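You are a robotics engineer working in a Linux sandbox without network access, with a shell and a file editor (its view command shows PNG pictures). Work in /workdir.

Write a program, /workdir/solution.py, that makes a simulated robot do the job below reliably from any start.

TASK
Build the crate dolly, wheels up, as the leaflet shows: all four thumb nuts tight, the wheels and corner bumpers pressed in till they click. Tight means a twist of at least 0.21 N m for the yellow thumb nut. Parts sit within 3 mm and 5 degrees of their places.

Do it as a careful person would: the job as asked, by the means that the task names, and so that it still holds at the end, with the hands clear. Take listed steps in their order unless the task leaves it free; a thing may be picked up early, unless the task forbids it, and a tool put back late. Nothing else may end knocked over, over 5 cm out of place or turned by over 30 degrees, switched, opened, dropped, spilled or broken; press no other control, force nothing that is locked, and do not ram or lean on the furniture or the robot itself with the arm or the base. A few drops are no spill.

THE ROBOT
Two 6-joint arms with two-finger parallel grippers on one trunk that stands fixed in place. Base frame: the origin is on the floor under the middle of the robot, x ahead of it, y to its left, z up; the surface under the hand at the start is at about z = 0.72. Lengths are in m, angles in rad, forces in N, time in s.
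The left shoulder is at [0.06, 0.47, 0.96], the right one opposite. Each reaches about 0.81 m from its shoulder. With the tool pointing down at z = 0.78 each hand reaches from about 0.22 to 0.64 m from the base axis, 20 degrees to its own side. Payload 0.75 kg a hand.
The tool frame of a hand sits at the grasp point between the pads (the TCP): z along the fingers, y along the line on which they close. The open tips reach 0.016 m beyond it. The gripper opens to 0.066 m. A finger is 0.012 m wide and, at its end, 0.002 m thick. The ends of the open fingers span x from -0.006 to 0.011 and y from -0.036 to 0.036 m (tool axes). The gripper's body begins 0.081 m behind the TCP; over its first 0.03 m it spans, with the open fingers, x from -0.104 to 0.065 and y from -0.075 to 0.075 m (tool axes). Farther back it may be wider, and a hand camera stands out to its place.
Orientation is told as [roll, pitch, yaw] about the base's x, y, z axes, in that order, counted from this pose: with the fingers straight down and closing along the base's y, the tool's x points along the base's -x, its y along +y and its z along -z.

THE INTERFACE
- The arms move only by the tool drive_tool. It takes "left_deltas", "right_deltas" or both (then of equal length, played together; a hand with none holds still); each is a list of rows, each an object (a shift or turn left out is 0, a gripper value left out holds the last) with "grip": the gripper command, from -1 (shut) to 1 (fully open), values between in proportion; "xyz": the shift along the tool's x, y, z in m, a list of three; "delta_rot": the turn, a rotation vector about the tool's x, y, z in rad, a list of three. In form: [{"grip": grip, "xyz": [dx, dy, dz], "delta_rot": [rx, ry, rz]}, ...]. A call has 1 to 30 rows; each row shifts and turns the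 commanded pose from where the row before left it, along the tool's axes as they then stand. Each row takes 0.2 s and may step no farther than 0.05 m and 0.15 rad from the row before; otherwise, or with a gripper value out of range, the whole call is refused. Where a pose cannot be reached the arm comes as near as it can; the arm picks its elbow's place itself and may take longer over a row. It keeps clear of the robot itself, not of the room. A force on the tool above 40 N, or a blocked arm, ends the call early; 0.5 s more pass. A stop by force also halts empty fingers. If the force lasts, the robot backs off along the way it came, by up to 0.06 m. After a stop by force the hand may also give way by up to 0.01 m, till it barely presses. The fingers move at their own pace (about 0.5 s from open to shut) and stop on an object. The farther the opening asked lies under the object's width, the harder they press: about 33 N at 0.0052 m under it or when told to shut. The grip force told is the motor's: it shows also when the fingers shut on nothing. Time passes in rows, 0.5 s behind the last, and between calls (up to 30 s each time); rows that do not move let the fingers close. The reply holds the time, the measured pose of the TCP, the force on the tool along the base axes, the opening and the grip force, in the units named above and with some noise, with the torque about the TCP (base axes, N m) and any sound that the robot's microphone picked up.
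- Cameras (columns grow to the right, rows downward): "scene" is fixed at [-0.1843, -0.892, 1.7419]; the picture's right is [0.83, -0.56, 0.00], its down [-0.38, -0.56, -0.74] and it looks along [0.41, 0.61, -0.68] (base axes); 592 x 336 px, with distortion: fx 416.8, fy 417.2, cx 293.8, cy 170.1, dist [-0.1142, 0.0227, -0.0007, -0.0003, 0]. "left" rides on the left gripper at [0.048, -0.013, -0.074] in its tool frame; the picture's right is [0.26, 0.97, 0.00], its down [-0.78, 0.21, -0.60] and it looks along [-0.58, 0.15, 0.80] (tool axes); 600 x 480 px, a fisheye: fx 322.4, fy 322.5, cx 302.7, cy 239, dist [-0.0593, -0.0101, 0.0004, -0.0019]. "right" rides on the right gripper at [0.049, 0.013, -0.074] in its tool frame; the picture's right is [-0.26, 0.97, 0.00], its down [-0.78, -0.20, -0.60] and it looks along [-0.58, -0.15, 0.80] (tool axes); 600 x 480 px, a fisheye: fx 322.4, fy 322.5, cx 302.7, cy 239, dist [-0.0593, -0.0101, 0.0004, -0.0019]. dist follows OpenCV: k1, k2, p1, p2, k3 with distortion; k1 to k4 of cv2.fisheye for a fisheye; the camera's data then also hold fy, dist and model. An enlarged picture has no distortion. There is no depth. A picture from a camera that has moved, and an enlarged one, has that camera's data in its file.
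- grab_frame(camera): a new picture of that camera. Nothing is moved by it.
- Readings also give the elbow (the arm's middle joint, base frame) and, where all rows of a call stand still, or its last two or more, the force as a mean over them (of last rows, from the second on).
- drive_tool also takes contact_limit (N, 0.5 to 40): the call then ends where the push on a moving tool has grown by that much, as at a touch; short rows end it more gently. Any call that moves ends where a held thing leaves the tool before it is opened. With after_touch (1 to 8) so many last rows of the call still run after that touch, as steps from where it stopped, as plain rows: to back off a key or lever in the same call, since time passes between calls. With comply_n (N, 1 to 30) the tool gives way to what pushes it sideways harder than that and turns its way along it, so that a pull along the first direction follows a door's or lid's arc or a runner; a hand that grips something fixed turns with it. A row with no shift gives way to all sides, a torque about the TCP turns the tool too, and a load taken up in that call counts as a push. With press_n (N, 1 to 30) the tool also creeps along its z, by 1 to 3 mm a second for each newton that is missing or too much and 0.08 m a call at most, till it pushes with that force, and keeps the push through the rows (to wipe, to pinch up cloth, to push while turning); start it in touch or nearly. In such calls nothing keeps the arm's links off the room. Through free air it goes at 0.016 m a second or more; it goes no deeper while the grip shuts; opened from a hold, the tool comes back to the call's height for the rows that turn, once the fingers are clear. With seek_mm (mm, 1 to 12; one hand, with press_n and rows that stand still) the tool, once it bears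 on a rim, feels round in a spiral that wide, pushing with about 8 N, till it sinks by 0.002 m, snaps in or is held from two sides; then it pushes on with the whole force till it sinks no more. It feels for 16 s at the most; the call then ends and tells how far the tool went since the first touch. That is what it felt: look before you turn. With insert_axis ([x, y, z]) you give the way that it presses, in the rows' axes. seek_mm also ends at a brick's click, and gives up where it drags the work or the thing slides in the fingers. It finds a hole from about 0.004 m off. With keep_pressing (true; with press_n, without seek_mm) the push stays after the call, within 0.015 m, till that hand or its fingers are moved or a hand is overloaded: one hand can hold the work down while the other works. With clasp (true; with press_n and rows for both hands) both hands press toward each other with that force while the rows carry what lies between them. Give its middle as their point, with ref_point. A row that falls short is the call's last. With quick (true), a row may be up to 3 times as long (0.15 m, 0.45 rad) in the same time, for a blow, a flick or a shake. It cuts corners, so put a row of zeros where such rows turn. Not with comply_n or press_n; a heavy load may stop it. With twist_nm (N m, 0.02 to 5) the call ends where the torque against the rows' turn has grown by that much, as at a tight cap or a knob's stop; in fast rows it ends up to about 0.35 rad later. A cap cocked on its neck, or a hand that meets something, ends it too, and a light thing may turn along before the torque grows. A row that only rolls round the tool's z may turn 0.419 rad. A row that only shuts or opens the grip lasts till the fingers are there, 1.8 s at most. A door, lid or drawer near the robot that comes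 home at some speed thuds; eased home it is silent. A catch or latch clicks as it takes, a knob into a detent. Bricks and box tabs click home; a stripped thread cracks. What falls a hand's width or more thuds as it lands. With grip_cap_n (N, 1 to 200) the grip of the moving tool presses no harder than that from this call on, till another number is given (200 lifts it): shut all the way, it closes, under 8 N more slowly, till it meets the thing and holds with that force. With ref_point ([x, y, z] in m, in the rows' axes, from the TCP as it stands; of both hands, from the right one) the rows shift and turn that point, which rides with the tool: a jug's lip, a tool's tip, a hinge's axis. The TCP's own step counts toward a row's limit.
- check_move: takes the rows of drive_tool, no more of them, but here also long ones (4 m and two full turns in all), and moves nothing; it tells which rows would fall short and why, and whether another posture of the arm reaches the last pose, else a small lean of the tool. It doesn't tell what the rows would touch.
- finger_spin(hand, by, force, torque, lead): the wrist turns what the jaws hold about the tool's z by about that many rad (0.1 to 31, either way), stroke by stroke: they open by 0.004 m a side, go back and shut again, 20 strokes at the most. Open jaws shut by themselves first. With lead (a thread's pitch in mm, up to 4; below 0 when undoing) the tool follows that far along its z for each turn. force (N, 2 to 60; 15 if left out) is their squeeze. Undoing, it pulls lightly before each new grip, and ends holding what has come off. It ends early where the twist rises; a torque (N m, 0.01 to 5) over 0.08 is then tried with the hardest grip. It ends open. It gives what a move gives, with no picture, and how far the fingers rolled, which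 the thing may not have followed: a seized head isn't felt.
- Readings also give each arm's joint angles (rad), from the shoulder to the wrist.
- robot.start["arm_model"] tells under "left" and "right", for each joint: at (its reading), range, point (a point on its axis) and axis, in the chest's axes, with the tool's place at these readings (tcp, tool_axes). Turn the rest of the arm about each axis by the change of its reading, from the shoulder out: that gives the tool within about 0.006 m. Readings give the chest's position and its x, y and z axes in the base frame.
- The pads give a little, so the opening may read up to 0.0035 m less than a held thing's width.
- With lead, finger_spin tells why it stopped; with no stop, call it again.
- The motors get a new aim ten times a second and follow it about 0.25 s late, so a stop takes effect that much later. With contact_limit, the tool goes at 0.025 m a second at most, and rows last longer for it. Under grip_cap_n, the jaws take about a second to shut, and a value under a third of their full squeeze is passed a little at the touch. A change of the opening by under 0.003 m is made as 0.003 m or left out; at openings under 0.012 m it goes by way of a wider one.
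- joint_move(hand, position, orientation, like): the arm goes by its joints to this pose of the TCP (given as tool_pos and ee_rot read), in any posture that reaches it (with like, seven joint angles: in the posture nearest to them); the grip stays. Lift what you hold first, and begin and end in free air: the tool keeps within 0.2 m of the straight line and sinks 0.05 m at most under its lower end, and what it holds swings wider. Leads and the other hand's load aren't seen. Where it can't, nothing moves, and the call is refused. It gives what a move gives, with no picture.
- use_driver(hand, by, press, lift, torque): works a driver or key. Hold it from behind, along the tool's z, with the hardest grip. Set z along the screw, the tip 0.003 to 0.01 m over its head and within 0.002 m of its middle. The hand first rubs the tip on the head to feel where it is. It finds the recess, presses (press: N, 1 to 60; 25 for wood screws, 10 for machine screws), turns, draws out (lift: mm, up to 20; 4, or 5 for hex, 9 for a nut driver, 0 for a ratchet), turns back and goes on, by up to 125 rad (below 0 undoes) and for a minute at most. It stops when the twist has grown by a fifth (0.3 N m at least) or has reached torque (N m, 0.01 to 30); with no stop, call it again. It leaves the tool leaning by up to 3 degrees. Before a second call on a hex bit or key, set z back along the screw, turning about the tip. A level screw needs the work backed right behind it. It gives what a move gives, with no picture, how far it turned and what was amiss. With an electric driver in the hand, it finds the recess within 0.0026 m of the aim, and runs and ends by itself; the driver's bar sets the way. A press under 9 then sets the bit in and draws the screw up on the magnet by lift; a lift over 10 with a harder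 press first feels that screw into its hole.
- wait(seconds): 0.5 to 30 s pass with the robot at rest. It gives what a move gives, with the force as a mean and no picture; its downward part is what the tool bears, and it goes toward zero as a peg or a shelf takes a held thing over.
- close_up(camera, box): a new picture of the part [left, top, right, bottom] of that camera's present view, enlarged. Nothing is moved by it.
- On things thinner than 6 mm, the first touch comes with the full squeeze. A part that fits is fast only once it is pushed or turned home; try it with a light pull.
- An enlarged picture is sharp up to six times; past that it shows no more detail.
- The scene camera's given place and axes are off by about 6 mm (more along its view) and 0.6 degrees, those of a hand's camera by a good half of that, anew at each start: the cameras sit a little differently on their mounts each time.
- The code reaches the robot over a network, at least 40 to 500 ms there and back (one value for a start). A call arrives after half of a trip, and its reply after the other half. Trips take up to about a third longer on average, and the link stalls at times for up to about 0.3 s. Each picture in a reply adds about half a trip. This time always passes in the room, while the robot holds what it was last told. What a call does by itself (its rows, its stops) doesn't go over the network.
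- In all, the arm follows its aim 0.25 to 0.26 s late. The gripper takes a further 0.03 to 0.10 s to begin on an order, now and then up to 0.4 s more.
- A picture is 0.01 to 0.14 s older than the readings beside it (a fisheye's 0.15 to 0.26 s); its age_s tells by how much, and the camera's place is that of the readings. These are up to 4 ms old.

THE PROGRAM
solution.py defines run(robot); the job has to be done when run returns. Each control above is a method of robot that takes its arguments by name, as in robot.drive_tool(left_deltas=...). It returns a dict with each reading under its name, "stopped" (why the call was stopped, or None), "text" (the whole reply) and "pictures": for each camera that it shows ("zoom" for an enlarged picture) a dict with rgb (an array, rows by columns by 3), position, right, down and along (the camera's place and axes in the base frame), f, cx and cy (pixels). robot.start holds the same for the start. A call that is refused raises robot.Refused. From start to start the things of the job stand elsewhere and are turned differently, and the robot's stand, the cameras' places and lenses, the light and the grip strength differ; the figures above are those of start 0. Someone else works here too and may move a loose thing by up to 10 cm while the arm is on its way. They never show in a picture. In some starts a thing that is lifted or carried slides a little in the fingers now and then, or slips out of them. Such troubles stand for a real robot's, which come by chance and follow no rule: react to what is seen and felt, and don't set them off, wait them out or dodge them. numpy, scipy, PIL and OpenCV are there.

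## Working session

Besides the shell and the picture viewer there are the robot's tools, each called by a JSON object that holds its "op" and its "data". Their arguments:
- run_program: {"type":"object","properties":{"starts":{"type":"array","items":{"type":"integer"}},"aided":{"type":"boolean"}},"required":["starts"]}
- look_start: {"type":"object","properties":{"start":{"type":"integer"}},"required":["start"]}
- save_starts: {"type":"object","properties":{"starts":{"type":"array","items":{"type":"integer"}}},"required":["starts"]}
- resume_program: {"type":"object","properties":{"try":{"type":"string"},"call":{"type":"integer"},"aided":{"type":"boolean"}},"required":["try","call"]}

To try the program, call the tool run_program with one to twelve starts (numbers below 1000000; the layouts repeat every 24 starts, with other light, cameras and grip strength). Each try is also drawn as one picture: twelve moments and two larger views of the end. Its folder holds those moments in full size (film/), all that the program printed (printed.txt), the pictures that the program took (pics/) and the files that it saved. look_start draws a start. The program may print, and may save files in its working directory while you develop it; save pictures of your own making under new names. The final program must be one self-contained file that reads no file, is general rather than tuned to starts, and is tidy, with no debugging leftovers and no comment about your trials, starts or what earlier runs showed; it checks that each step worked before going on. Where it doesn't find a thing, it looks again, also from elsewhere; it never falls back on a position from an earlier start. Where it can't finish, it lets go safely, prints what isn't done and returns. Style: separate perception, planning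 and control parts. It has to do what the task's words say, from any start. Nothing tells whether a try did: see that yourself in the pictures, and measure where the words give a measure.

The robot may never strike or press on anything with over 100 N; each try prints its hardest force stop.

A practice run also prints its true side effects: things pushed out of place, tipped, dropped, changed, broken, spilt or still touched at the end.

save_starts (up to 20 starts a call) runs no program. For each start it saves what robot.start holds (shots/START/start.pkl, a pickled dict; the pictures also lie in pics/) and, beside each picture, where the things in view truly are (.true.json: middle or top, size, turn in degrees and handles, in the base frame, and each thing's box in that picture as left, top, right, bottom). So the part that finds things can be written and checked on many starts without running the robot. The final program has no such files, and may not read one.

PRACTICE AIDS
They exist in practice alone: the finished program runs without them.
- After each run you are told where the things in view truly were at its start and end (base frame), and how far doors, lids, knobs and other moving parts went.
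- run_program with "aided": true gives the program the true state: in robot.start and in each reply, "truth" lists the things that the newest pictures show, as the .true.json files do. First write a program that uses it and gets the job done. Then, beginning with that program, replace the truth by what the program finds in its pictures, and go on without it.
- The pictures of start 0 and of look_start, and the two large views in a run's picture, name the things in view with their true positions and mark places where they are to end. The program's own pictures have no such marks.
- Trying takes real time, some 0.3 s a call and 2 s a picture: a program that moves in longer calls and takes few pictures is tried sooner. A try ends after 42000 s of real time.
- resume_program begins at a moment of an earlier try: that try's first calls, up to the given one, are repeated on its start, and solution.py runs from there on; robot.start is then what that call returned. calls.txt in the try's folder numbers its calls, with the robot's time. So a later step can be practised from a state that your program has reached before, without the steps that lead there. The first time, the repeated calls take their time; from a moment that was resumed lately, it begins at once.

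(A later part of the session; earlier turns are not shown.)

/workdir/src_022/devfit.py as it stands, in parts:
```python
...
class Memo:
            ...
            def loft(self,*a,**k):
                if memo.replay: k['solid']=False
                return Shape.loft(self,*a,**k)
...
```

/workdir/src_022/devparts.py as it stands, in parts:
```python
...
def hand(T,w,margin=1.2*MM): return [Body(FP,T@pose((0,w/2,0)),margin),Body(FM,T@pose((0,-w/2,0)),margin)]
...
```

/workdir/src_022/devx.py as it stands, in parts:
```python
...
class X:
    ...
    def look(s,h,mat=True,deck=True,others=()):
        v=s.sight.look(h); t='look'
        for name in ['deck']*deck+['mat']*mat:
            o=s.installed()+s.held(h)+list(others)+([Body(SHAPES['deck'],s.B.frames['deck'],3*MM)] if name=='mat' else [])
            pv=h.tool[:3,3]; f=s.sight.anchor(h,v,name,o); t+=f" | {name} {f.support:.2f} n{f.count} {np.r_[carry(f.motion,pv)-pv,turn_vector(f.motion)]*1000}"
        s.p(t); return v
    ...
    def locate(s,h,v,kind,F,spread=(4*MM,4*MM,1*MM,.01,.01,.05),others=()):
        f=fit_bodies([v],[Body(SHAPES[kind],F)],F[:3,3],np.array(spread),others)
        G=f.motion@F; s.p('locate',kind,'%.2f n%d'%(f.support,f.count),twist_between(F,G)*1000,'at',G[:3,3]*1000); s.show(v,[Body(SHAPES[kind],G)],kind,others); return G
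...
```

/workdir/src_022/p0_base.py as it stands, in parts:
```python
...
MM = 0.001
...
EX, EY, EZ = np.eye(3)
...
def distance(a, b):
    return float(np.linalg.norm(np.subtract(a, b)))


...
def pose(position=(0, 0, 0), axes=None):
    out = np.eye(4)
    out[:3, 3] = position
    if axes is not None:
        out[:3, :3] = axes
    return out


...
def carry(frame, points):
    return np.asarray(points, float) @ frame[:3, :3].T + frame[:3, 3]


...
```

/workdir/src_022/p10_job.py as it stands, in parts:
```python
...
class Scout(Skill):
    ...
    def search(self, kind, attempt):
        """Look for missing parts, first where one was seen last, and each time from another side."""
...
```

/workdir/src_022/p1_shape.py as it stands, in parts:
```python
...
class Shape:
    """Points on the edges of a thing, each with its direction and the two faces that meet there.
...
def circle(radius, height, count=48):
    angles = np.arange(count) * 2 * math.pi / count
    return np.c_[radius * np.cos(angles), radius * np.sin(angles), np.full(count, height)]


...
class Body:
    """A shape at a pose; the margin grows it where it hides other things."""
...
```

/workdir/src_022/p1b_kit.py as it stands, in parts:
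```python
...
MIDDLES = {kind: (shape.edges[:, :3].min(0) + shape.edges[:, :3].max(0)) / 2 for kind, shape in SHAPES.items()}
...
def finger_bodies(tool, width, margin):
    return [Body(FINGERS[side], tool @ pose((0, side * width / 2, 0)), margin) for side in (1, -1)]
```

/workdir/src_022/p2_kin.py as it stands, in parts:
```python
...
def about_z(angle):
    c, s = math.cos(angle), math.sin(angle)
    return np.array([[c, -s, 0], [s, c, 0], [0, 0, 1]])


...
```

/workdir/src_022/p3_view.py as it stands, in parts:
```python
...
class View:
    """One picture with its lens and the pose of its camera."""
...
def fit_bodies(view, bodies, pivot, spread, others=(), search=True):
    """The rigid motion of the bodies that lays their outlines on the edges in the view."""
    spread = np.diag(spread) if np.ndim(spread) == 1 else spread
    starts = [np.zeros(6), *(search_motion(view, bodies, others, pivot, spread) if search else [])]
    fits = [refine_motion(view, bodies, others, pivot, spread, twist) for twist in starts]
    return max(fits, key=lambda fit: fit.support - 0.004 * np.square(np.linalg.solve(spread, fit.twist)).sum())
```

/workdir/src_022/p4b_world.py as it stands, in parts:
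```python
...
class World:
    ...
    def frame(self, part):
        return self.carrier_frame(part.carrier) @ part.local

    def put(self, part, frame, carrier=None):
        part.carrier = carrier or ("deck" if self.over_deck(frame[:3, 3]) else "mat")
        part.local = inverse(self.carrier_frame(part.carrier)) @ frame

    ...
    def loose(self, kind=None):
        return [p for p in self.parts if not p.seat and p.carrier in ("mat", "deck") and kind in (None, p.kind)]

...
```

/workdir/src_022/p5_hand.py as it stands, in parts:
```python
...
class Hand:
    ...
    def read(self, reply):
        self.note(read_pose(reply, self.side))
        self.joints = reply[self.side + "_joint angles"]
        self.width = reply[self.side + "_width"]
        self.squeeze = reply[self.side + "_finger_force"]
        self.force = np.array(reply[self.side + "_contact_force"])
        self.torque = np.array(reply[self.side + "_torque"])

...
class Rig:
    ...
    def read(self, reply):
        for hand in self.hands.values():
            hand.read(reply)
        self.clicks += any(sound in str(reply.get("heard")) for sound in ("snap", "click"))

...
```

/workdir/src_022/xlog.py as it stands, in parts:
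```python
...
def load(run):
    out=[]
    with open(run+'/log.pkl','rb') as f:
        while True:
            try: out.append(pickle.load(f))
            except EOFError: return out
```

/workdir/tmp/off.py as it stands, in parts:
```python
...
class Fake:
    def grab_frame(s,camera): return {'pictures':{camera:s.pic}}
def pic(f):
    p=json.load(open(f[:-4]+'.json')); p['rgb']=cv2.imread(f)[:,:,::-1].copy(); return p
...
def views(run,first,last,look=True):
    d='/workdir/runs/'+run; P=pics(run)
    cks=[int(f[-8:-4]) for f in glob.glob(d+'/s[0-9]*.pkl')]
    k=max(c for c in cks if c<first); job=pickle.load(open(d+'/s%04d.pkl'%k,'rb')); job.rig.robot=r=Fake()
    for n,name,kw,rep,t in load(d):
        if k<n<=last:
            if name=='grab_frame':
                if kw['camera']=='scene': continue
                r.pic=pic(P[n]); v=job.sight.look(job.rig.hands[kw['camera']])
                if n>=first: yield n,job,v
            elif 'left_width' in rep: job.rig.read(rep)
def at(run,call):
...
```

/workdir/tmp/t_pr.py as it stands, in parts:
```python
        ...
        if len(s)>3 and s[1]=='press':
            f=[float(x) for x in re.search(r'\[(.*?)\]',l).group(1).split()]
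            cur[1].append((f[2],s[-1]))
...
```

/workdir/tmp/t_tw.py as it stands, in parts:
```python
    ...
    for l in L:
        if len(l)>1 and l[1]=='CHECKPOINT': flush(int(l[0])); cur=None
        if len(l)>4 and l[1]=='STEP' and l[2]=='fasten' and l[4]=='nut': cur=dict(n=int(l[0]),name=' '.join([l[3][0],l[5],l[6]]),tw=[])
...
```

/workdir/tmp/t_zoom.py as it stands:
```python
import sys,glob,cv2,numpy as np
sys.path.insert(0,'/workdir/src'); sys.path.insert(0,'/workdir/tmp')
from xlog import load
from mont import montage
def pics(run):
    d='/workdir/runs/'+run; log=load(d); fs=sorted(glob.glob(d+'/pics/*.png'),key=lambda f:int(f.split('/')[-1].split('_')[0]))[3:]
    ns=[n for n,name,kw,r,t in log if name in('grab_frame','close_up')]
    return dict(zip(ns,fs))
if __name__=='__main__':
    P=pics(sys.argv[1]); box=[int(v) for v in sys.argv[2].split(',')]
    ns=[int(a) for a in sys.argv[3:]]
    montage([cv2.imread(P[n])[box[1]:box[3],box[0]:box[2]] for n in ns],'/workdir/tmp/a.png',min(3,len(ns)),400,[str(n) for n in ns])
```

View /workdir/tmp/a.png

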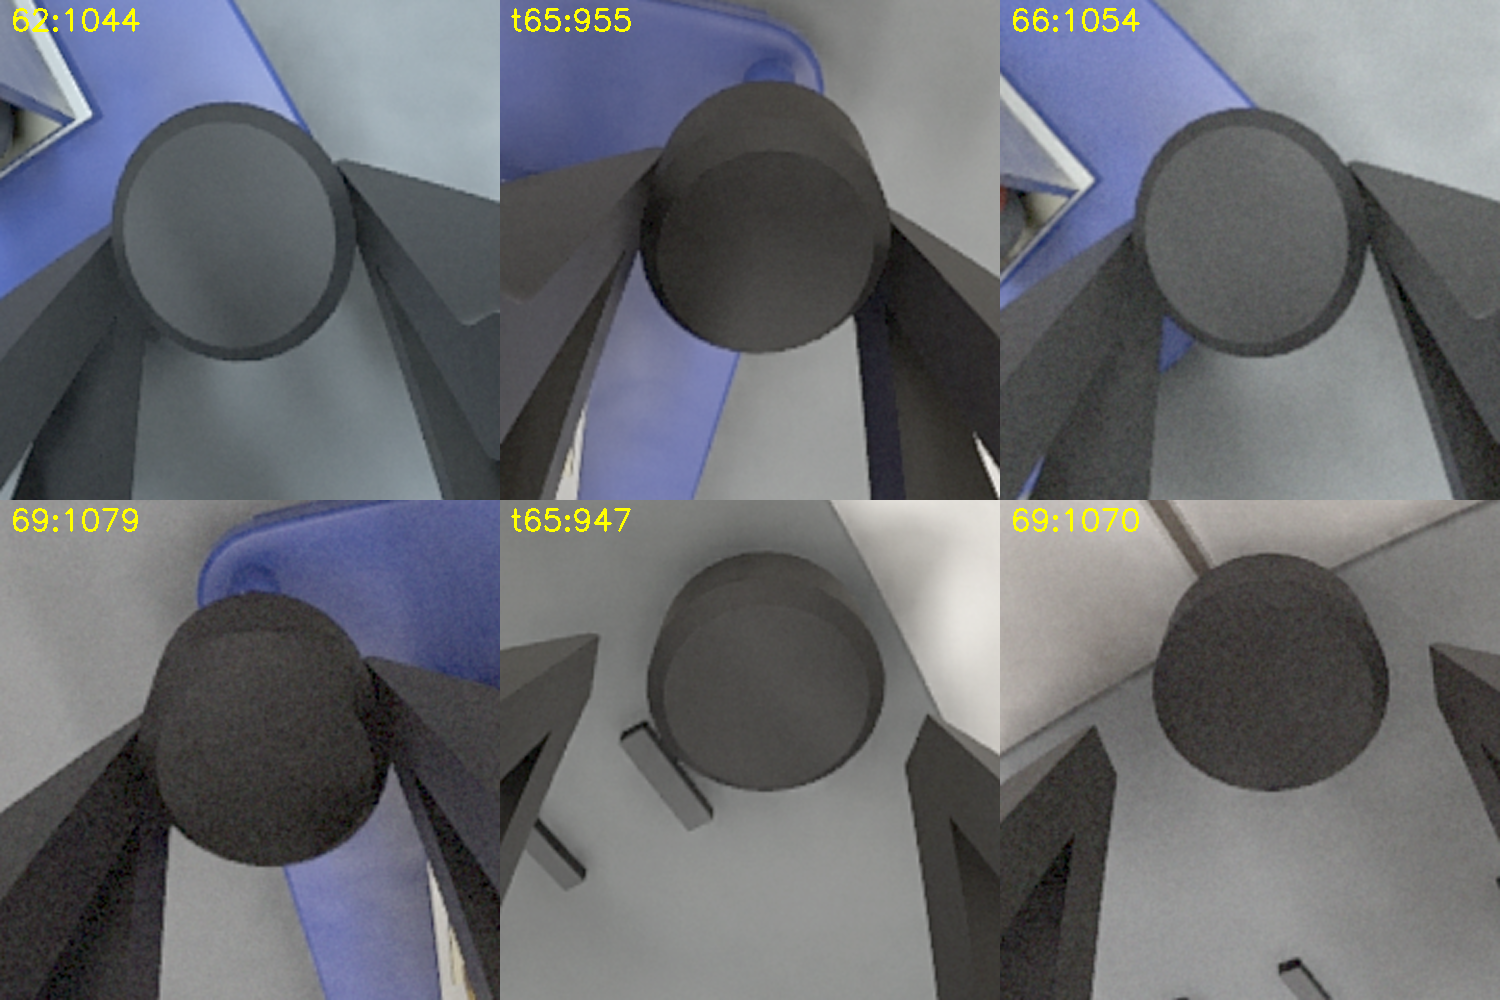

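```bash
cd /workdir; cat src/p1_shape.py; sed -n 80,175p src/p1b_kit.py
```

```text
from p0_base import *
# ======================================================================
# Shapes: edges to match in pictures, and convex solids
# ======================================================================

COLOURS = (None, "blue", "light", "dark", "brass", "yellow", "red")
MARK = 2


class Solid:
    """A convex body, as the planes that bound it."""

    def __init__(self, corners):
        corners = np.asarray(corners, float).reshape(-1, 3)
        self.corners, planes = corners, ConvexHull(corners).equations
        self.planes = planes[np.unique(planes.round(4), axis=0, return_index=True)[1]]
        self.centre = (corners.min(0) + corners.max(0)) / 2
        self.radius = np.linalg.norm(corners - self.centre, axis=1).max()

    def hides(self, eye, points, margin):
        """Which points lie behind the body, grown by the margin, as seen from the eye."""
        rays = points - eye
        along = np.clip(rays @ (self.centre - eye) / (rays * rays).sum(1), 0, 1)
        miss = eye + along[:, None] * rays - self.centre
        hidden = (miss * miss).sum(1) < (self.radius + max(margin, 0)) ** 2
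        if hidden.any():
            height = self.planes[:, :3] @ eye + self.planes[:, 3] - margin
            slope = rays[hidden] @ self.planes[:, :3].T
            cross = -height / np.where(np.abs(slope) < 1e-12, 1e-12, slope)
            enter = np.where(slope <= -1e-12, cross, 0).max(1)
            leave = np.where(slope > -1e-12, cross, 1).min(1)
            hidden[hidden] = enter < np.minimum(leave, 1)
        return hidden

    def distance(self, points):
        return (points @ self.planes[:, :3].T + self.planes[:, 3]).max(1)


class Shape:
    """Points on the edges of a thing, each with its direction and the two faces that meet there.

    Edges take the step, the colour and the weight that are set when they are added.
    """

    def __init__(self, colour=None, step=1.0 * MM, weight=1.0):
        self.colour, self.step, self.weight = colour, step, weight
        self.edges = np.zeros((0, 18))
        self.solids = []

    def counts(self, lengths):
        return np.maximum(1, np.round(lengths / self.step)).astype(int)

    def add_edges(self, start, end, face_a, face_b, sharp, outward=None):
        outward = unit(np.add(face_a, face_b)) if outward is None else outward
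        start, end, face_a, face_b, outward = (
            np.reshape(v, (-1, 3)) for v in np.broadcast_arrays(start, end, face_a, face_b, outward))
        counts = self.counts(np.linalg.norm(end - start, axis=1))
        index = np.repeat(np.arange(len(counts)), counts)
        share = np.concatenate([(np.arange(n) + 0.5) / n for n in counts])[:, None]
        points = start[index] + share * (end - start)[index]
        traits = np.tile([sharp, COLOURS.index(self.colour), self.weight], (len(index), 1))
        rows = np.c_[points, unit(end - start)[index], face_a[index], face_b[index], outward[index], traits]
        self.edges = np.vstack([self.edges, rows])

    def loft(self, rings, sharp_rings, sharp_sides=False, solid=True):
        """A body through closed rings that run anticlockwise about the way from first to last."""
        rings = np.asarray(rings, float)
        following = np.roll(rings, -1, axis=1)
        faces = unit(np.cross(following[:-1] + following[1:] - rings[:-1] - rings[1:],
                              rings[1:] - rings[:-1]))
        cap = unit(np.cross(rings[0], following[0]).sum(0))
        bands = [-cap, *faces, cap]
        for k, ring in enumerate(rings):
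            self.add_edges(ring, following[k], bands[k], bands[k + 1], k in sharp_rings)
        self.add_edges(rings[:-1], rings[1:], np.roll(faces, 1, axis=1), faces, sharp_sides)
        if solid:
            self.solids.append(Solid(rings[:, ::max(1, rings.shape[1] // 16)]))

    def lathe(self, profile, sharp_rings, frame=np.eye(4), solid=True):
        """A round body about z, from (radius, height) pairs."""
        self.loft([carry(frame, circle(r, z)) for r, z in profile], sharp_rings, solid=solid)

    def prism(self, outline, low, high, frame=np.eye(4), solid=True):
        rings = [carry(frame, [(x, y, z) for x, y in outline]) for z in (low, high)]
        self.loft(rings, (0, 1), sharp_sides=True, solid=solid)

    def box(self, low, high):
        outline = [low[:2], (high[0], low[1]), high[:2], (low[0], high[1])]
        self.prism(outline, low[2], high[2])

    def mark(self, radius, frame):
        """A circle on a face: the rim of a hole or the border of a colour."""
        ring = carry(frame, circle(radius, 0))
        self.add_edges(ring, np.roll(ring, -1, axis=0), frame[:3, 2], frame[:3, 2], MARK,
                       unit(ring - frame[:3, 3]))

    def outline(self, eye):
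        """The edge points that face the eye: place, direction, outward side, colour within, weight."""
        sight = eye - self.edges[:, :3]
        a = (sight * self.edges[:, 6:9]).sum(1) > 0
        b = (sight * self.edges[:, 9:12]).sum(1) > 0
        shown = (a != b) | (a & (self.edges[:, 15] > 0))
        edges = self.edges[shown]
        colours = edges[:, 16] * ((a != b)[shown] | (edges[:, 15] == MARK))
        return edges[:, :3], edges[:, 3:6], edges[:, 12:15], colours.astype(int), edges[:, 17]


def circle(radius, height, count=48):
    angles = np.arange(count) * 2 * math.pi / count
    return np.c_[radius * np.cos(angles), radius * np.sin(angles), np.full(count, height)]


def rounded_rectangle(half_x, half_y, radius, height):
    ring = []
    for k, (sx, sy) in enumerate(((1, 1), (-1, 1), (-1, -1), (1, -1))):
        for angle in (k + np.linspace(0, 1, 8)) * math.pi / 2:
            ring.append((sx * (half_x - radius) + radius * math.cos(angle),
                         sy * (half_y - radius) + radius * math.sin(angle), height))
    return np.array(ring)


class Body:
    """A shape at a pose; the margin grows it where it hides other things."""

    def __init__(self, shape, frame, margin=-0.3 * MM, weight=1.0):
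        self.shape, self.frame, self.margin, self.weight = shape, frame, margin, weight

    def hides(self, eye, points):
        back = inverse(self.frame)
        eye, points = carry(back, eye), carry(back, points)
        hidden = np.zeros(len(points), bool)
        for solid in self.shape.solids:
            hidden |= solid.hides(eye, points, self.margin)
        return hidden

    def distance(self, points):
        local = carry(inverse(self.frame), points)
        return np.min([solid.distance(local) for solid in self.shape.solids], axis=0)
    return shape


def fork_shape():
    """Origin under the hole between the cheeks; the tail points along -y."""
    shape = Shape()
    for y in (0, STUD - PIN):
        shape.mark(4.7 * MM, pose((0, y, PLATE_THICKNESS)))
    shape.colour = "brass"
    shape.box(millimetres((-16.3, -76.8, 0)), millimetres((16.3, 19.6, 3)))
    half = millimetres([(19.6, 3), (13.2, 30.5), (11.8, 42), (6.2, 42), (4.2, 39.5), (4.2, 30.5)])
    for x in millimetres((-16.3, 13.5)):
        shape.prism([*half, *(half[::-1] * (-1, 1))], 0, 2.8 * MM, pose((x, 0, 0), Z_TO_X), solid=False)
        for piece in (half[1:], half[1:] * (-1, 1), [*half[:2], *(half[:2] * (-1, 1))]):
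            shape.solids.append(Solid([(x + t, y, z) for y, z in piece for t in (0, 2.8 * MM)]))
    return shape


def nut_shape():
    """Origin in the middle of the underside."""
    shape = Shape("yellow")
    shape.lathe(millimetres([(14.7, 6), (14.7, 15.4), (14.2, 16)]), (0,))
    shape.colour = None
    shape.mark(4.4 * MM, pose((0, 0, NUT_HEIGHT)))
    shape.mark(4.4 * MM, pose(axes=DOWN))
    shape.weight = 0.5
    shape.lathe(millimetres([(8, 0), (8, 6)]), (0,))
    return shape


def wheel_shape():
    """Origin in the middle; z along the axle."""
    shape = Shape("dark")
    shoulder = [(21.9, 10.1), (23.45, 9.7), (24.6, 8.55), (25, 7)]
    shape.lathe(millimetres([(r, -z) for r, z in shoulder] + shoulder[::-1]), ())
    shape.colour, shape.weight = None, 0.4
    shape.lathe(millimetres([(8, -12.1), (8, 12.1)]), (0, 1))
    shape.weight = 1.0
    shape.lathe(millimetres([(3, -19), (3.9, -18.1), (3.9, 18.1), (3, 19)]), (0, 3))
    shape.colour = "red"
    shape.mark(18 * MM, pose((0, 0, 10.1 * MM)))
    shape.mark(18 * MM, pose((0, 0, -10.1 * MM), DOWN))
    return shape


def bumper_shape():
    """Origin in the middle of the underside."""
    shape = Shape("dark")
    shape.lathe(millimetres([(15, 0), (18, 3), (18, 18), (15, 21)]), ())
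    shape.weight = 0.5
    shape.mark(6.5 * MM, pose(axes=DOWN))
    return shape


def finger_shape(side):
    """In the tool's axes, with the jaws shut."""
    def section(back, front, inner, outer, z):
        ring = millimetres([(back, inner, z), (front, inner, z), (front, outer, z), (back, outer, z)])
        return ring if side > 0 else (ring * (1, -1, 1))[::-1]

    shape = Shape()
    knuckle = section(-18, 20.2, 4.8, 23.3, -35)
    shape.loft([knuckle, section(0.2, 10, -0.1, 1.8, 15.7)], ())
    shape.edges = shape.edges[shape.edges[:, 2] > -34.9 * MM]
    shape.solids.append(Solid([knuckle, section(-29, 24, 7, 34, -64)]))
    shape.solids.append(Solid([section(15, 22, 4.5, 27, -38), section(15, 29, 6, 34, -48),
                               section(15, 29, 7, 34, -64)]))
    return shape


def sparse(points, spacing):
    return points[np.unique(np.round(points / spacing), axis=0, return_index=True)[1]]


MAT_HALF = np.array([172, 420]) * MM
DECK_HOME = pose((40 * MM, 0, DECK_THICKNESS))
BLOCK_X, BLOCK_HALF, BLOCK_HEIGHT = -135 * MM, millimetres((23, 4.8)), 10 * MM
BLOCK_YS, BRACE_HOME = millimetres((-270, -70, 70, 270)), 172 * MM
CHOCKS = millimetres([(x, y) for x in (15, 105) for y in (-328, 328)])
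FIXTURES = ([(np.array([BLOCK_X, y]), BLOCK_HALF, BLOCK_HEIGHT) for y in BLOCK_YS]
            + [(middle + (x, 0), millimetres((2.9, 11.8)), 4 * MM)
               for middle in CHOCKS for x in millimetres((-16.5, 16.5))])
SHAPES = {"deck": deck_shape(), "mat": mat_shape(), "fixtures": fixtures_shape(), "brace": brace_shape(),
          "fork": fork_shape(), "nut": nut_shape(), "wheel": wheel_shape(), "bumper": bumper_shape()}
MIDDLES = {kind: (shape.edges[:, :3].min(0) + shape.edges[:, :3].max(0)) / 2 for kind, shape in SHAPES.items()}
PART_POINTS = {kind: sparse(shape.edges[:, :3], 5 * MM) for kind, shape in SHAPES.items()}
CORES = {"brace": millimetres([(0, y, 4) for y in range(-140, 141, 20)]),
         "fork": millimetres([(0, y, 1.5) for y in range(-65, 11, 15)] + [(x, 0, 17) for x in (-15, 15)]),
         "nut": millimetres([(0, 0, 11), *circle(9, 11, 6)]),
         "wheel": millimetres([(0, 0, 0), *circle(17, 0, 8)]),
         "bumper": millimetres([(0, 0, 10), *circle(11, 10, 6)])}
FINGERS = {side: finger_shape(side) for side in (1, -1)}


def finger_bodies(tool, width, margin):
    return [Body(FINGERS[side], tool @ pose((0, side * width / 2, 0)), margin) for side in (1, -1)]
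```

```bash
cd /workdir; cat src/p3_view.py; cat src/p0_base.py
```

```text
from p0_base import *
from p1_shape import *
# ======================================================================
# Perception: pictures, and fitting shapes to their edges
# ======================================================================

COLOUR_TRUST = np.array([0, 0.9, 0.6, 0.7, 0.4, 0.8, 0.8])


def edge_strength(gradient):
    """0 for the grain of a picture, towards 1 for a plain edge."""
    square = np.maximum(gradient - 0.006, 0) ** 2
    return square / (square + 0.022 ** 2)


class View:
    """One picture with its lens and the pose of its camera."""

    BINS = 8

    def __init__(self, picture):
        self.rgb = np.asarray(picture["rgb"])
        self.height, self.width = self.rgb.shape[:2]
        self.model = picture.get("model") if picture.get("dist") is not None else None
        self.dist = picture.get("dist")
        self.focal = np.array([picture["f"], picture.get("fy", picture["f"])], float)
        self.centre = np.array([picture["cx"], picture["cy"]], float)
        axes = np.array([picture["right"], picture["down"], picture["along"]], float).T
        self.frame = pose(picture["position"], Rotation.from_matrix(axes).as_matrix())
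        self.blockers = []
        self.tone = cv2.GaussianBlur(np.log(self.rgb.astype(np.float32) + 20), (0, 0), 0.8)
        self._cache = {}

    @property
    def eye(self):
        return self.frame[:3, 3]

    def project(self, points):
        local = (np.asarray(points, float) - self.eye) @ self.frame[:3, :3]
        if self.model == "fisheye":
            off_axis = np.maximum(np.hypot(local[..., 0], local[..., 1]), 1e-9)
            angle = np.minimum(np.arctan2(off_axis, local[..., 2]), 1.5)
            flat = local[..., :2] * (self._fisheye(angle) / off_axis)[..., None]
        else:
            flat = local[..., :2] / np.maximum(local[..., 2:], 1e-4)
            if self.model:
                flat = self._radial(flat)
        return flat * self.focal + self.centre

    def _fisheye(self, angle):
        k1, k2, k3, k4 = self.dist
        square = angle * angle
        return angle * (1 + square * (k1 + square * (k2 + square * (k3 + square * k4))))

    def _radial(self, flat):
        k1, k2, p1, p2, k3 = self.dist
        x, y = flat[..., 0], flat[..., 1]
        square = np.minimum(x * x + y * y, 1.5)
        gain = 1 + square * (k1 + square * (k2 + square * k3))
        return np.stack([x * gain + 2 * p1 * x * y + p2 * (square + 2 * x * x),
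                         y * gain + 2 * p2 * x * y + p1 * (square + 2 * y * y)], -1)

    def contains(self, pixels, border=3):
        inside = ((pixels[..., 0] > border) & (pixels[..., 0] < self.width - 1 - border)
                  & (pixels[..., 1] > border) & (pixels[..., 1] < self.height - 1 - border))
        if self.model == "fisheye":
            inside &= np.linalg.norm(pixels - self.centre, axis=-1) < 0.49 * self.width
        return inside

    def sees(self, points, bodies=()):
        seen = self.contains(self.project(points))
        for body in (*self.blockers, *bodies):
            if seen.any():
                seen[seen] = ~body.hides(self.eye, points[seen])
        return seen

    def sample(self, image, pixels):
        """The image's values at a table of pixels."""
        return cv2.remap(image, np.asarray(pixels, np.float32), None, cv2.INTER_LINEAR,
                         borderMode=cv2.BORDER_REPLICATE)

    def cached(self, key, make):
        if key not in self._cache:
            self._cache[key] = make()
        return self._cache[key]

    def chroma(self):
        """Yellowness and redness, with the light's colour cast taken out."""
        red, green, blue = cv2.split(self.tone)
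        yellowness, redness = (red + green) / 2 - blue, red - green
        grey = (np.abs(yellowness) < 0.18) & (np.abs(redness) < 0.18) & (green > 4.5) & (self.rgb.max(2) < 250)
        if grey.sum() > 2000:
            yellowness -= np.median(yellowness[grey][::7])
            redness -= np.median(redness[grey][::7])
        return yellowness, redness

    def colour(self, name):
        """A picture that steps by about 1 between a thing of this colour and what is round it."""
        def make():
            if name in ("light", "dark"):
                return self.tone.mean(2) * (3.0 if name == "light" else -3.0)
            yellowness, redness = self.cached("chroma", self.chroma)
            if name == "blue":
                return ramp(-yellowness, 0.12, 0.38)
            if name == "red":
                return ramp(redness, 0.25, 0.5)
            if name == "yellow":
                return ramp(yellowness, 0.35, 0.65) * ramp(redness, 0.55, 0.4)
            return (ramp(yellowness, 0.07, 0.15) * ramp(yellowness, 0.65, 0.5) * ramp(redness, 0.2, 0.1)
                    * ramp(self.tone[..., 1], 3.9, 4.2))
        return self.cached(name, make)

    def edge_maps(self, blur):
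        """How near each pixel is to an edge, for each direction of its normal; coarser with more blur."""
        def sharp():
            dx = cv2.Sobel(self.tone, cv2.CV_32F, 1, 0, scale=1 / 8)
            dy = cv2.Sobel(self.tone, cv2.CV_32F, 0, 1, scale=1 / 8)
            xx, xy, yy = (cv2.transform(product, np.full((1, 3), 1 / 3)) for product in (dx * dx, dx * dy, dy * dy))
            spread = np.hypot(xx - yy, 2 * xy) + 1e-12
            size = np.sqrt(spread)
            strength = edge_strength(size) * (size > 0.75 * cv2.dilate(size, np.ones((3, 3), np.uint8)))
            cosine, sine = (xx - yy) / spread, 2 * xy / spread
            return [(255 * strength * np.clip(2 * math.cos(a) * cosine + 2 * math.sin(a) * sine - 1, 0, 1))
                    .astype(np.uint8) for a in np.arange(self.BINS) * 2 * math.pi / self.BINS]

        def make():
            step = max(1, blur // 4)
            box = np.ones((2 * (blur // 2) + 1,) * 2, np.uint8)
            maps = np.array([cv2.GaussianBlur(cv2.dilate(m, box)[::step, ::step], (0, 0), 0.6 * blur / step)
                             for m in self.cached("edges", sharp)])
            maps[:, [0, -1], :] = maps[:, :, [0, -1]] = 0
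            return maps
        return self.cached(("edges", blur), make)


class Outline:
    """The edge points of some bodies that a view shows, spread evenly over the picture."""

    def __init__(self, view, bodies, others=(), spacing=4.0):
        self.view = view
        pieces = []
        for body in bodies:
            points, tangents, outward, colours, weights = body.shape.outline(carry(inverse(body.frame), view.eye))
            axes = body.frame[:3, :3].T
            pieces.append((carry(body.frame, points), tangents @ axes, outward @ axes, colours, weights * body.weight))
        points, tangents, outward, colours, weights = (np.concatenate(piece) for piece in zip(*pieces))
        pixels = view.project(points)
        keep = view.contains(pixels) & (np.abs((tangents * unit(points - view.eye)).sum(1)) < 0.968)
        keep = np.flatnonzero(keep)
        keep = keep[view.sees(points[keep], (*bodies, *others))]
        keep = keep[np.unique((pixels[keep] // spacing).astype(int) @ (1, 4096), return_index=True)[1]]
        self.points, self.pixels, self.colours, self.weights = points[keep], pixels[keep], colours[keep], weights[keep]
        along, out = (view.project(self.points + 0.1 * MM * way[keep]) - self.pixels for way in (tangents, outward))
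        normals = unit(along)[:, ::-1] * (1, -1)
        self.normals = normals * np.where((normals * out).sum(1) < 0, -1, 1)[:, None]

    def __len__(self):
        return len(self.points)

    def thin_out(self, count, random):
        """Keep so many points, the weighty ones rather, which then all count the same."""
        chances = np.cumsum(self.weights)
        keep = np.searchsorted(chances, (np.arange(count) + random.random()) / count * chances[-1])
        keep, repeats = np.unique(keep, return_counts=True)
        self.points, self.pixels, self.normals = self.points[keep], self.pixels[keep], self.normals[keep]
        self.colours, self.weights = self.colours[keep], repeats / count

    def flow(self, pivot):
        """Pixels moved by each point per unit of twist about the pivot: (points, 2, 6)."""
        step = 0.05 * MM
        shift = np.stack([self.view.project(self.points + step * axis) - self.pixels for axis in np.eye(3)], -1) / step
        return np.concatenate([shift, np.cross((self.points - pivot)[:, None, :], shift)], -1)

    def colour_steps(self, pixels, gap):
        """For a row of pixels for each point: how well the colours to both sides suit its edge."""
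        factors = np.ones(pixels.shape[:2], np.float32)
        for index in np.unique(self.colours[self.colours > 0]):
            own = self.colours == index
            image, side = self.view.colour(COLOURS[index]), gap * self.normals[own, None, :]
            step = self.view.sample(image, pixels[own] - side) - self.view.sample(image, pixels[own] + side)
            factors[own] = 1 - COLOUR_TRUST[index] * ramp(step, 0.6, 0.1)
        return factors

    def scores(self, shifts, blur):
        """How well the outline lies on edges, for each column of a table of shifts of its points."""
        maps, step = self.view.edge_maps(blur), max(1, blur // 4)
        pixels = self.pixels[:, None, :].astype(np.float32) + shifts
        columns = np.clip(pixels[..., 0] / step + 0.5, 0, maps.shape[2] - 1).astype(np.int32)
        rows = np.clip(pixels[..., 1] / step + 0.5, 0, maps.shape[1] - 1).astype(np.int32)
        bins = np.round(np.arctan2(self.normals[:, 1], self.normals[:, 0]) / math.pi * View.BINS).astype(int)
        near = maps[bins[:, None] % View.BINS, rows, columns] * self.colour_steps(pixels, 1.5 + 0.7 * blur)
        return self.weights @ near / (255 * self.weights.sum())

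    def edges_found(self, reach):
        """Offsets and strengths of the picture's edges along each point's normal."""
        steps = np.arange(-reach - 2, reach + 3, dtype=float)
        across = self.pixels[:, None, :] + steps[None, :, None] * self.normals[:, None, :]
        along = self.normals[:, None, ::-1] * (1, -1)
        left, middle, right = (self.view.sample(self.view.tone, across + k * along) for k in (-1.3, 0, 1.3))
        profile = (left + middle + right) / 3
        normal = np.sqrt(((profile[:, 2:] - profile[:, :-2]) ** 2).mean(2)) / 2
        sideways = np.sqrt(((right - left) ** 2).mean(2))[:, 2:-2] / 2.6
        before, here, after = normal[:, :-2], normal[:, 1:-1], normal[:, 2:]
        peak = (here >= before) & (here > after) & (sideways < 0.6 * here)
        offsets = steps[2:-2] + 0.5 * (before - after) / np.minimum(before - 2 * here + after, -1e-9)
        strengths = edge_strength(here) * self.colour_steps(across[:, 2:-2], 2.5)
        return np.where(peak, offsets, 0), np.where(peak, strengths, 0)


class Fit:
    """A fitted twist about a pivot, the share of the outline that bears it out, and what the edges tell."""

    def __init__(self, pivot, twist):
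        self.pivot, self.twist = pivot, twist
        self.support, self.count = 0.0, 0
        self.information, self.evidence = np.zeros((6, 6)), np.zeros(6)

    @property
    def motion(self):
        return twisted(np.eye(4), self.twist, self.pivot)


def moved_bodies(bodies, motion):
    return [Body(b.shape, motion @ b.frame, b.margin, b.weight) for b in bodies]


def search_motion(view, bodies, others, pivot, spread, keep=3):
    """Twists that bring the outlines roughly onto edges, best first: a shrinking random search."""
    random = np.random.default_rng(0)
    outline = Outline(view, bodies, others, spacing=5.0)
    if len(outline) < 5:
        return [np.zeros(6)]
    outline.thin_out(240, random)
    flow = (outline.flow(pivot) @ spread).astype(np.float32)
    gains, modes = np.linalg.eigh(np.einsum("n,nij,nik->jk", outline.weights, flow, flow))
    gains = np.sqrt(np.maximum(gains, 1e-9))

    def score(trials, blur):
        shifts = (flow @ trials.T.astype(np.float32)).transpose(0, 2, 1)
        return outline.scores(shifts, blur) - 0.004 * (trials * trials).sum(1)

    def distinct(trials, scores, apart, count):
        scaled, chosen = trials @ modes * gains, []
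        while len(chosen) < count and scores.max() > -np.inf:
            chosen.append(scores.argmax())
            scores[np.linalg.norm(scaled - scaled[chosen[-1]], axis=1) < apart] = -np.inf
        return trials[chosen]

    blurs = [b for b in (16, 8, 4) if b < 0.8 * gains.max()] + [2]
    trials = np.vstack([np.zeros(6), 1.2 * random.standard_normal((600 * len(blurs), 6))])
    for blur in blurs:
        trials = distinct(trials, score(trials, blur), blur, 12)
        for size in (1.0, 0.7, 0.4):
            steps = random.standard_normal((len(trials), 32, 6)) * np.minimum(size * blur / gains, 0.6)
            steps[:, 0] = 0
            near = trials[:, None] + steps @ modes.T
            best = score(near.reshape(-1, 6), blur).reshape(len(trials), -1).argmax(1)
            trials = near[np.arange(len(trials)), best]
    return list(distinct(trials, score(trials, 2), 3, keep) @ spread.T)


def refine_motion(view, bodies, others, pivot, spread, twist, widths=(4.0, 2.0, 1.0)):
    """Least squares on the nearest edges, with the spread as the prior."""
    prior = np.linalg.inv(spread @ spread.T)
    fit = Fit(pivot, twist)
    for width in widths:
        outline = Outline(view, moved_bodies(bodies, fit.motion), others)
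        if len(outline) < 5:
            return Fit(pivot, twist)
        rates = np.einsum("ni,nij->nj", outline.normals, outline.flow(pivot + fit.twist[:3]))
        offsets, strengths = outline.edges_found(int(2.5 * width) + 1)
        rows, step = np.arange(len(rates)), np.zeros(6)
        for scale in np.geomspace(width, max(0.5 * width, 0.7), 5):
            misses = offsets - (rates @ step)[:, None]
            weights = strengths / (1 + (misses / (1.5 * scale)) ** 2) ** 2
            best = weights.argmax(1)
            weight, miss = weights[rows, best] * outline.weights, misses[rows, best]
            weighted = rates * weight[:, None] / (1.5 * scale) ** 2
            fit.information = weighted.T @ rates
            step = step + np.linalg.solve(prior + fit.information, weighted.T @ miss - prior @ (fit.twist + step))
        fit.twist = np.r_[fit.twist[:3] + step[:3], turn_vector(turn(step[3:]) @ turn(fit.twist[3:]))]
        fit.evidence = (prior + fit.information) @ fit.twist
        fit.support, fit.count = float(weight.sum() / outline.weights.sum()), len(weight)
    return fit


def fit_bodies(view, bodies, pivot, spread, others=(), search=True):
    """The rigid motion of the bodies that lays their outlines on the edges in the view."""
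    spread = np.diag(spread) if np.ndim(spread) == 1 else spread
    starts = [np.zeros(6), *(search_motion(view, bodies, others, pivot, spread) if search else [])]
    fits = [refine_motion(view, bodies, others, pivot, spread, twist) for twist in starts]
    return max(fits, key=lambda fit: fit.support - 0.004 * np.square(np.linalg.solve(spread, fit.twist)).sum())
import math

import cv2
import numpy as np
from scipy.spatial import ConvexHull
from scipy.spatial.transform import Rotation
from devlog import note, show  #D

MM = 0.001
DEG = math.pi / 180
EX, EY, EZ = np.eye(3)


# ======================================================================
# Rigid motions
# ======================================================================

def unit(v):
    v = np.asarray(v, float)
    return v / np.maximum(np.linalg.norm(v, axis=-1, keepdims=True), 1e-12)


def distance(a, b):
    return float(np.linalg.norm(np.subtract(a, b)))


def turn(vector):
    return cv2.Rodrigues(np.array(vector, float))[0]


def turn_vector(matrix):
    return Rotation.from_matrix(matrix[:3, :3]).as_rotvec()


def pose(position=(0, 0, 0), axes=None):
    out = np.eye(4)
    out[:3, 3] = position
    if axes is not None:
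        out[:3, :3] = axes
    return out


def inverse(frame):
    return pose(-frame[:3, :3].T @ frame[:3, 3], frame[:3, :3].T)


def carry(frame, points):
    return np.asarray(points, float) @ frame[:3, :3].T + frame[:3, 3]


def shifted(frame, shift):
    return pose(frame[:3, 3] + shift, frame[:3, :3])


def twisted(frame, twist, pivot=None):
    """The frame turned by twist[3:] about the pivot, then shifted by twist[:3]."""
    pivot = frame[:3, 3] if pivot is None else pivot
    spin = turn(twist[3:])
    return pose(pivot + spin @ (frame[:3, 3] - pivot) + twist[:3], spin @ frame[:3, :3])


def twist_between(start, end):
    return np.r_[end[:3, 3] - start[:3, 3], turn_vector(end[:3, :3] @ start[:3, :3].T)]


def blend(start, end, share):
    return twisted(start, share * twist_between(start, end))


def line(start, end, step, turn_step=0.1):
    """Poses from behind the start up to the end."""
    twist = twist_between(start, end)
    count = math.ceil(max(np.linalg.norm(twist[:3]) / step, np.linalg.norm(twist[3:]) / turn_step, 1e-6))
    return [twisted(start, twist * (k + 1) / count) for k in range(count)]


def angle_between(a, b):
    return math.atan2(np.linalg.norm(np.cross(a, b)), np.dot(a, b))


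def turn_onto(a, b):
    """The least rotation that takes direction a to direction b."""
    return turn(unit(np.cross(a, b)) * angle_between(a, b))


def wrapped(angle, period=2 * math.pi):
    return (angle + period / 2) % period - period / 2


def ramp(value, low, high):
    return np.clip((value - low) / (high - low), 0, 1)
```

```bash
cd /workdir/tmp; cat > t_held.py <<'EOF'
# dataset of first in-hand views of a kind
from off import *
import re
kind=sys.argv[1]; out=[]
for d in sorted(glob.glob(f'/workdir/runs/{sys.argv[2]}_start*')):
    run=d.split('/')[-1]; L=[l for l in open(d+'/x.txt')]; P=pics(run); log=load(d)
    for i,l in enumerate(L):
        s=l.split()
        if len(s)>4 and s[1:3]==['STEP','carry'] and s[4]==kind:
            n0=int(s[0]); side=s[3]; loc=np.array([float(x) for x in re.search(r'\[(.*?)\]',l).group(1).split()])*MM
            rest=[]
            for m in L[i+1:]:
                if 'CHECKPOINT' in m: break
                rest.append(m.split())
            g=[int(m[0]) for m in rest if m[1]=='gripped']
            if not g: continue
            job=pickle.load(open(d+'/s%04d.pkl'%n0,'rb')); job.rig.robot=r=Fake(); w=job.world; hand=job.rig.hands[side]
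            part=min(w.loose(kind),key=lambda p:distance(p.local[:3,3],loc)); k=0; held=0
            for n,name,kw,rep,t in log:
                if n<=n0: continue
                if name=='grab_frame':
                    r.pic=pic(P[n]); v=job.sight.look(hand)
                    if n<g[0]: job.sight.locate(v,part,(4,1.5)[k]); k+=1
                    else:
                        out.append(dict(run=run,n=n,pic=P[n],frame=v.frame,tool=hand.tool,width=hand.width,squeeze=hand.squeeze,part=w.frame(part),grip=int(s[s.index('grip')+1]),k=held)); held+=1
                        if held==2: break
                elif 'left_width' in rep:
                    job.rig.read(rep)
                    if n==g[0]:
                        w.put(part,w.frame(part),side); part.local[:3,3]-=EY*carry(part.local,MIDDLES[kind]*(0,0,1))[1]; hand.load=part
pickle.dump(out,open(f'held_{kind}.pkl','wb')); print(len(out))
EOF
time python3 t_held.py bumper 022
```

```text
84
real	0m44.365s
user	0m55.148s
sys	0m0.548s
```

```bash
cd /workdir/tmp; cat > t_held2.py <<'EOF'
from off import *
D=pickle.load(open('held_bumper.pkl','rb'))
def shape(a,b,c):
    s=Shape("dark")
    rings=[circle(r*MM,z*MM)*(a/18,b/18,1) for r,z in [(15,0),(18,3),(18,18),(15,21)]]
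    rings=[(r-(0,0,10.5*MM))*(1,1,c)+(0,0,10.5*MM) for r in rings]
    s.loft(rings,()); return s
def view_of(e):
    v=View(pic(e['pic'])); v.frame=e['frame']; v.blockers=finger_bodies(e['tool'],e['width']+.5*MM,2.5*MM); return v
def aligned(e):
    f=e['part'].copy(); y=f[:3,:3].T@e['tool'][:3,1]; return f@pose(axes=about_z(math.atan2(y[1],y[0])-math.pi/2))
def fit(e,v,sh,within=3,swing=.025):
    tool=e['tool']; frame=aligned(e)
    spread=np.zeros((6,6)); spread[:3,:3]=tool[:3,:3]*np.array([within,.6,within])*MM; spread[3:,3:]=tool[:3,:3]*np.array([.015,swing*within,.012])
    f=fit_bodies(v,[Body(sh,frame)],carry(frame,MIDDLES['bumper']),spread)
    return f,np.r_[f.twist[:3]@tool[:3,:3],f.twist[3:]@tool[:3,:3]]*1000
if __name__=='__main__':
    E=[e for e in D if e['k']==0][::2]; V=[view_of(e) for e in E]
    print('widths',np.array([e['width'] for e in E])*1000)
    for a,b,c in [(18,18,1),(18,17,1),(18.5,17,1),(19,17,1),(19,16,1),(19.5,16,1),(18.5,16,1),(18.5,16,1.04),(19,16,1.04),(19,16.5,1.04),(18.5,16.5,1.04),(19,15.5,1.04)]:
        sh=shape(a,b,c); R=[fit(e,v,sh) for e,v in zip(E,V)]
        T=np.array([r[1] for r in R]); print(a,b,c,'support %.2f'%np.mean([r[0].support for r in R]),'mean',T.mean(0),'sd',T.std(0))
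EOF
time python3 t_held2.py
```

```text
widths [30.5 31.  31.  32.  31.4 31.4 31.4 31.7 31.9 30.8 30.6 31.  31.6 32.2 31.5 31.9 31.7 31.  31.3 31.7 31.3]
18 18 1 support 0.50 mean [ -0.7  -0.1   1.1  -1.6 -50.1  -0. ] sd [ 0.6  0.4  1.2  3.1 56.3  0.8]
18 17 1 support 0.73 mean [ -0.3  -0.    0.4  -1.4 -39.   -0.6] sd [ 0.7  0.2  0.9  4.8 42.5  1.2]
18.5 17 1 support 0.85 mean [ -1.    0.    1.6  -0.7 -21.3  -0.4] sd [ 0.7  0.4  0.9  3.9 27.1  1.8]
19 17 1 support 0.87 mean [-1.7  0.   2.7  0.9 -2.7 -0.2] sd [ 0.8  0.6  0.9  4.5 19.6  3.5]
19 16 1 support 0.60 mean [-0.8  0.   0.8  0.6 47.4  0.1] sd [ 0.9  0.3  1.2  4.4 56.1  4.7]
19.5 16 1 support 0.54 mean [-1.5  0.   1.8  1.6 64.5  0.6] sd [ 1.2  0.3  1.6  6.1 71.   5.3]
18.5 16 1 support 0.71 mean [-0.1  0.  -0.3  1.8 30.5  0.6] sd [ 0.8  0.2  0.9  3.9 36.6  3.2]
18.5 16 1.04 support 0.68 mean [-0.4  0.   0.2  0.9 41.6  0.1] sd [ 0.8  0.2  0.8  4.1 44.   2.7]
19 16 1.04 support 0.59 mean [-1.   0.   1.3  0.4 59.7 -0.1] sd [ 0.9  0.3  1.   3.8 63.   4.1]
19 16.5 1.04 support 0.76 mean [-1.4  0.   2.2  1.7 28.6  0.3] sd [ 0.8  0.5  0.9  3.7 40.8  2.7]
18.5 16.5 1.04 support 0.87 mean [-0.8  0.   1.1  1.2 15.2  0. ] sd [ 0.7  0.3  0.8  3.5 22.3  2.1]
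19 15.5 1.04 support 0.48 mean [-0.7  0.   0.5  1.6 89.8  0.3] sd [ 1.   0.3  1.3  4.6 78.2  3.8]
real	0m5.068s
user	0m5.067s
sys	0m0.204s
```

```bash
cd /workdir/tmp; cat > t_held3.py <<'EOF'
from t_held2 import *
E=[e for e in D if e['k']==0]; V=[view_of(e) for e in E]
for a,give,c in [(18,1,1),(18,1.5,1),(18.2,1.2,1),(18.4,1.5,1),(18.2,1.2,1.04),(18.2,1.2,.97),(18.4,2,1),(18.6,2,1)]:
    R=[fit(e,v,shape(a,(e['width']*1000+give)/2,c)) for e,v in zip(E,V)]
    T=np.array([r[1] for r in R]); print(a,give,c,'support %.2f'%np.mean([r[0].support for r in R]),'mean',T.mean(0),'sd',T.std(0))
for a,b,c in [(18,16.1,1),(18.2,16.3,1),(18.4,16.4,1),(18.2,16.3,1.03)]:
    sh=shape(a,b,c); R=[fit(e,v,sh) for e,v in zip(E,V)]
    T=np.array([r[1] for r in R]); print(a,b,c,'support %.2f'%np.mean([r[0].support for r in R]),'mean',T.mean(0),'sd',T.std(0))
sh=shape(18.2,16.3,1)
for e,v in zip(E,V):
    f,t=fit(e,v,sh); print(e['run'][-2:],e['n'],e['grip'],'%.1f %.0f %.2f'%(e['width']*1000,e['squeeze'],f.support),t)
EOF
time python3 t_held3.py
```

```text
18 1 1 support 0.87 mean [ 0.5 -0.  -0.7  0.9  1.8  0. ] sd [ 0.7  0.1  1.   3.8 16.9  2.5]
18 1.5 1 support 0.87 mean [  0.2  -0.   -0.2  -0.1 -12.4  -0.1] sd [ 0.7  0.1  1.   3.8 19.9  2.4]
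18.2 1.2 1 support 0.86 mean [ 0.1 -0.  -0.1  1.   4.2  0.1] sd [ 0.7  0.1  1.   3.9 17.6  2.9]
18.4 1.5 1 support 0.86 mean [-0.3 -0.   0.7  0.9  3.3  0. ] sd [ 0.7  0.2  1.   3.6 17.7  2.9]
18.2 1.2 1.04 support 0.86 mean [-0.1 -0.   0.5  0.9 14.   0.1] sd [ 0.7  0.2  1.   4.4 20.9  2.1]
18.2 1.2 0.97 support 0.85 mean [ 0.3  0.  -0.4  1.2 -4.3 -0. ] sd [ 0.7  0.1  1.   3.7 19.3  3.3]
18.4 2 1 support 0.88 mean [ -0.5  -0.    1.1   0.3 -10.6  -0.1] sd [ 0.7  0.3  1.1  3.6 20.   2.6]
18.6 2 1 support 0.87 mean [-0.8 -0.   1.6  0.8 -3.2 -0.1] sd [ 0.7  0.4  1.1  3.4 18.8  2.9]
18 16.1 1 support 0.84 mean [ 0.6  0.  -0.9  0.8 10.7  0.2] sd [ 0.7  0.1  1.   4.2 22.2  2.6]
18.2 16.3 1 support 0.86 mean [ 0.1  0.  -0.1  0.9  7.1  0.2] sd [ 0.7  0.2  1.1  4.  21.7  2.7]
18.4 16.4 1 support 0.85 mean [-0.2  0.   0.5  1.1  8.7  0.1] sd [ 0.7  0.2  1.1  4.  22.3  2.8]
18.2 16.3 1.03 support 0.87 mean [-0.   0.   0.3  0.6 14.8  0.1] sd [ 0.7  0.2  1.   4.2 23.6  2.2]
60 964 0 30.5 33 0.92 [-0.7 -0.2  0.3  0.6  0.7  2.9]
60 999 1 30.5 33 0.91 [  0.4   0.2   1.2  -2.3 -49.3  -3.9]
60 1066 7 31.0 33 0.92 [-0.6  0.2  0.2  5.5  0.5 -1.1]
60 1104 4 31.4 32 0.93 [ 0.9 -0.1 -1.  -6.3 34.1  1.7]
62 1003 7 31.0 33 0.81 [ 0.6  0.2 -3.1  2.5  4.8 -2.5]
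62 1044 8 32.0 31 0.76 [ 0.5 -0.2 -0.1  5.9 58.7 -0.6]
62 1065 3 32.0 33 0.95 [ 0.2  0.1 -0.3  1.9  9.5  1.2]
62 1140 8 31.7 33 0.82 [  1.3   0.3  -0.9  -4.3 -11.3  -4. ]
62 1208 0 31.4 32 0.84 [-0.1  0.1 -0.1  4.9  7.9 -2.7]
62 1241 6 31.7 33 0.78 [ -0.3   0.1   0.  -10.7  11.4   5.8]
63 1022 2 31.4 32 0.91 [ -0.4  -0.2   0.1   1.1 -20.4   1.5]
63 1060 6 31.2 32 0.70 [ 0.  -0.  -0.7  2.2 34.9 -1.7]
63 1135 0 31.4 33 0.81 [-0.7 -0.2 -0.5  6.9 12.1  6.7]
63 1172 1 31.2 34 0.74 [  1.5   0.    0.3  -2.6 -17.6   0.8]
64 1151 0 31.7 30 0.85 [ 0.1 -0.1 -0.  -8.7 13.4  1.8]
64 1191 7 31.0 30 0.82 [-0.2  0.1 -0.   4.5  1.2 -2. ]
64 1259 1 31.9 29 0.75 [-0.3  0.  -0.9 -0.2 16.1  3.3]
64 1296 7 31.6 29 0.74 [ 1.7  0.2 -0.3  7.4 -8.3 -2.6]
65 955 0 30.8 29 0.91 [  1.6   0.1  -0.4  -1.  -10.4  -6.2]
65 979 0 31.4 30 0.92 [ 0.4 -0.2  0.3  2.3 -3.4  2.3]
65 1014 1 30.6 30 0.88 [  0.4   0.    0.1  -7.7 -16.1  -3.7]
65 1079 7 30.6 29 0.93 [-1.3 -0.2 -0.3 -3.8  2.8  0.9]
65 1116 7 31.0 30 0.89 [-1.5  0.3  0.1  5.2  6.6 -3. ]
66 1009 7 32.2 28 0.65 [-0.   0.1 -0.3 -0.7 -5.2  0.5]
66 1054 8 31.6 29 0.84 [ 0.6 -0.2 -0.   4.2 47.6  1.4]
66 1082 4 31.9 28 0.88 [ 0.7  0.3 -0.2  0.1 23.6  0. ]
66 1165 0 32.2 29 0.86 [-0.1  0.1  0.1  3.8 29.5 -0.8]
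66 1202 8 32.2 29 0.84 [-0.6 -0.2 -0.   4.5 54.7  2. ]
67 1186 1 31.5 30 0.88 [ 0.7 -0.   0.2  0.3 38.1  2.9]
67 1230 3 31.7 29 0.96 [ 0.4  0.1 -0.8  3.2 16.   0.9]
67 1281 4 31.9 29 0.91 [ 1.  -0.1 -1.3  0.9 18.8 -0.3]
67 1362 0 31.4 29 0.86 [ 0.1  0.1  2.2  1.1 15.5 -2.8]
67 1406 3 31.7 30 0.93 [ 1.1  0.1 -1.6  1.5 20.   0.3]
69 1039 0 30.9 32 0.96 [-0.1  0.1  0.5  3.7 -6.3  1.1]
69 1079 0 31.0 34 0.92 [ -0.2  -0.1   0.5   1.5 -18.7   3. ]
69 1102 1 31.0 33 0.88 [  0.1  -0.1   0.3   1.  -28.6   3.7]
69 1170 0 31.3 33 0.94 [ -0.1   0.1  -0.2   3.7 -14.6  -2.1]
69 1215 8 30.9 33 0.97 [ 0.3 -0.2  4.5 -0.7 16.2 -0.2]
71 1122 0 31.7 32 0.77 [-0.7  0.  -0.3  2.4 -5.3 -2.4]
71 1156 1 31.9 33 0.87 [-0.2 -0.1 -0.3  1.5  9.7  3.1]
71 1224 7 31.3 32 0.79 [-1.2  0.3 -1.2 -1.9 -4.5  1.9]
71 1266 2 31.9 32 0.91 [ 0.4  0.  -1.   4.  13.6  3.3]
real	0m10.381s
user	0m10.175s
sys	0m0.408s
```

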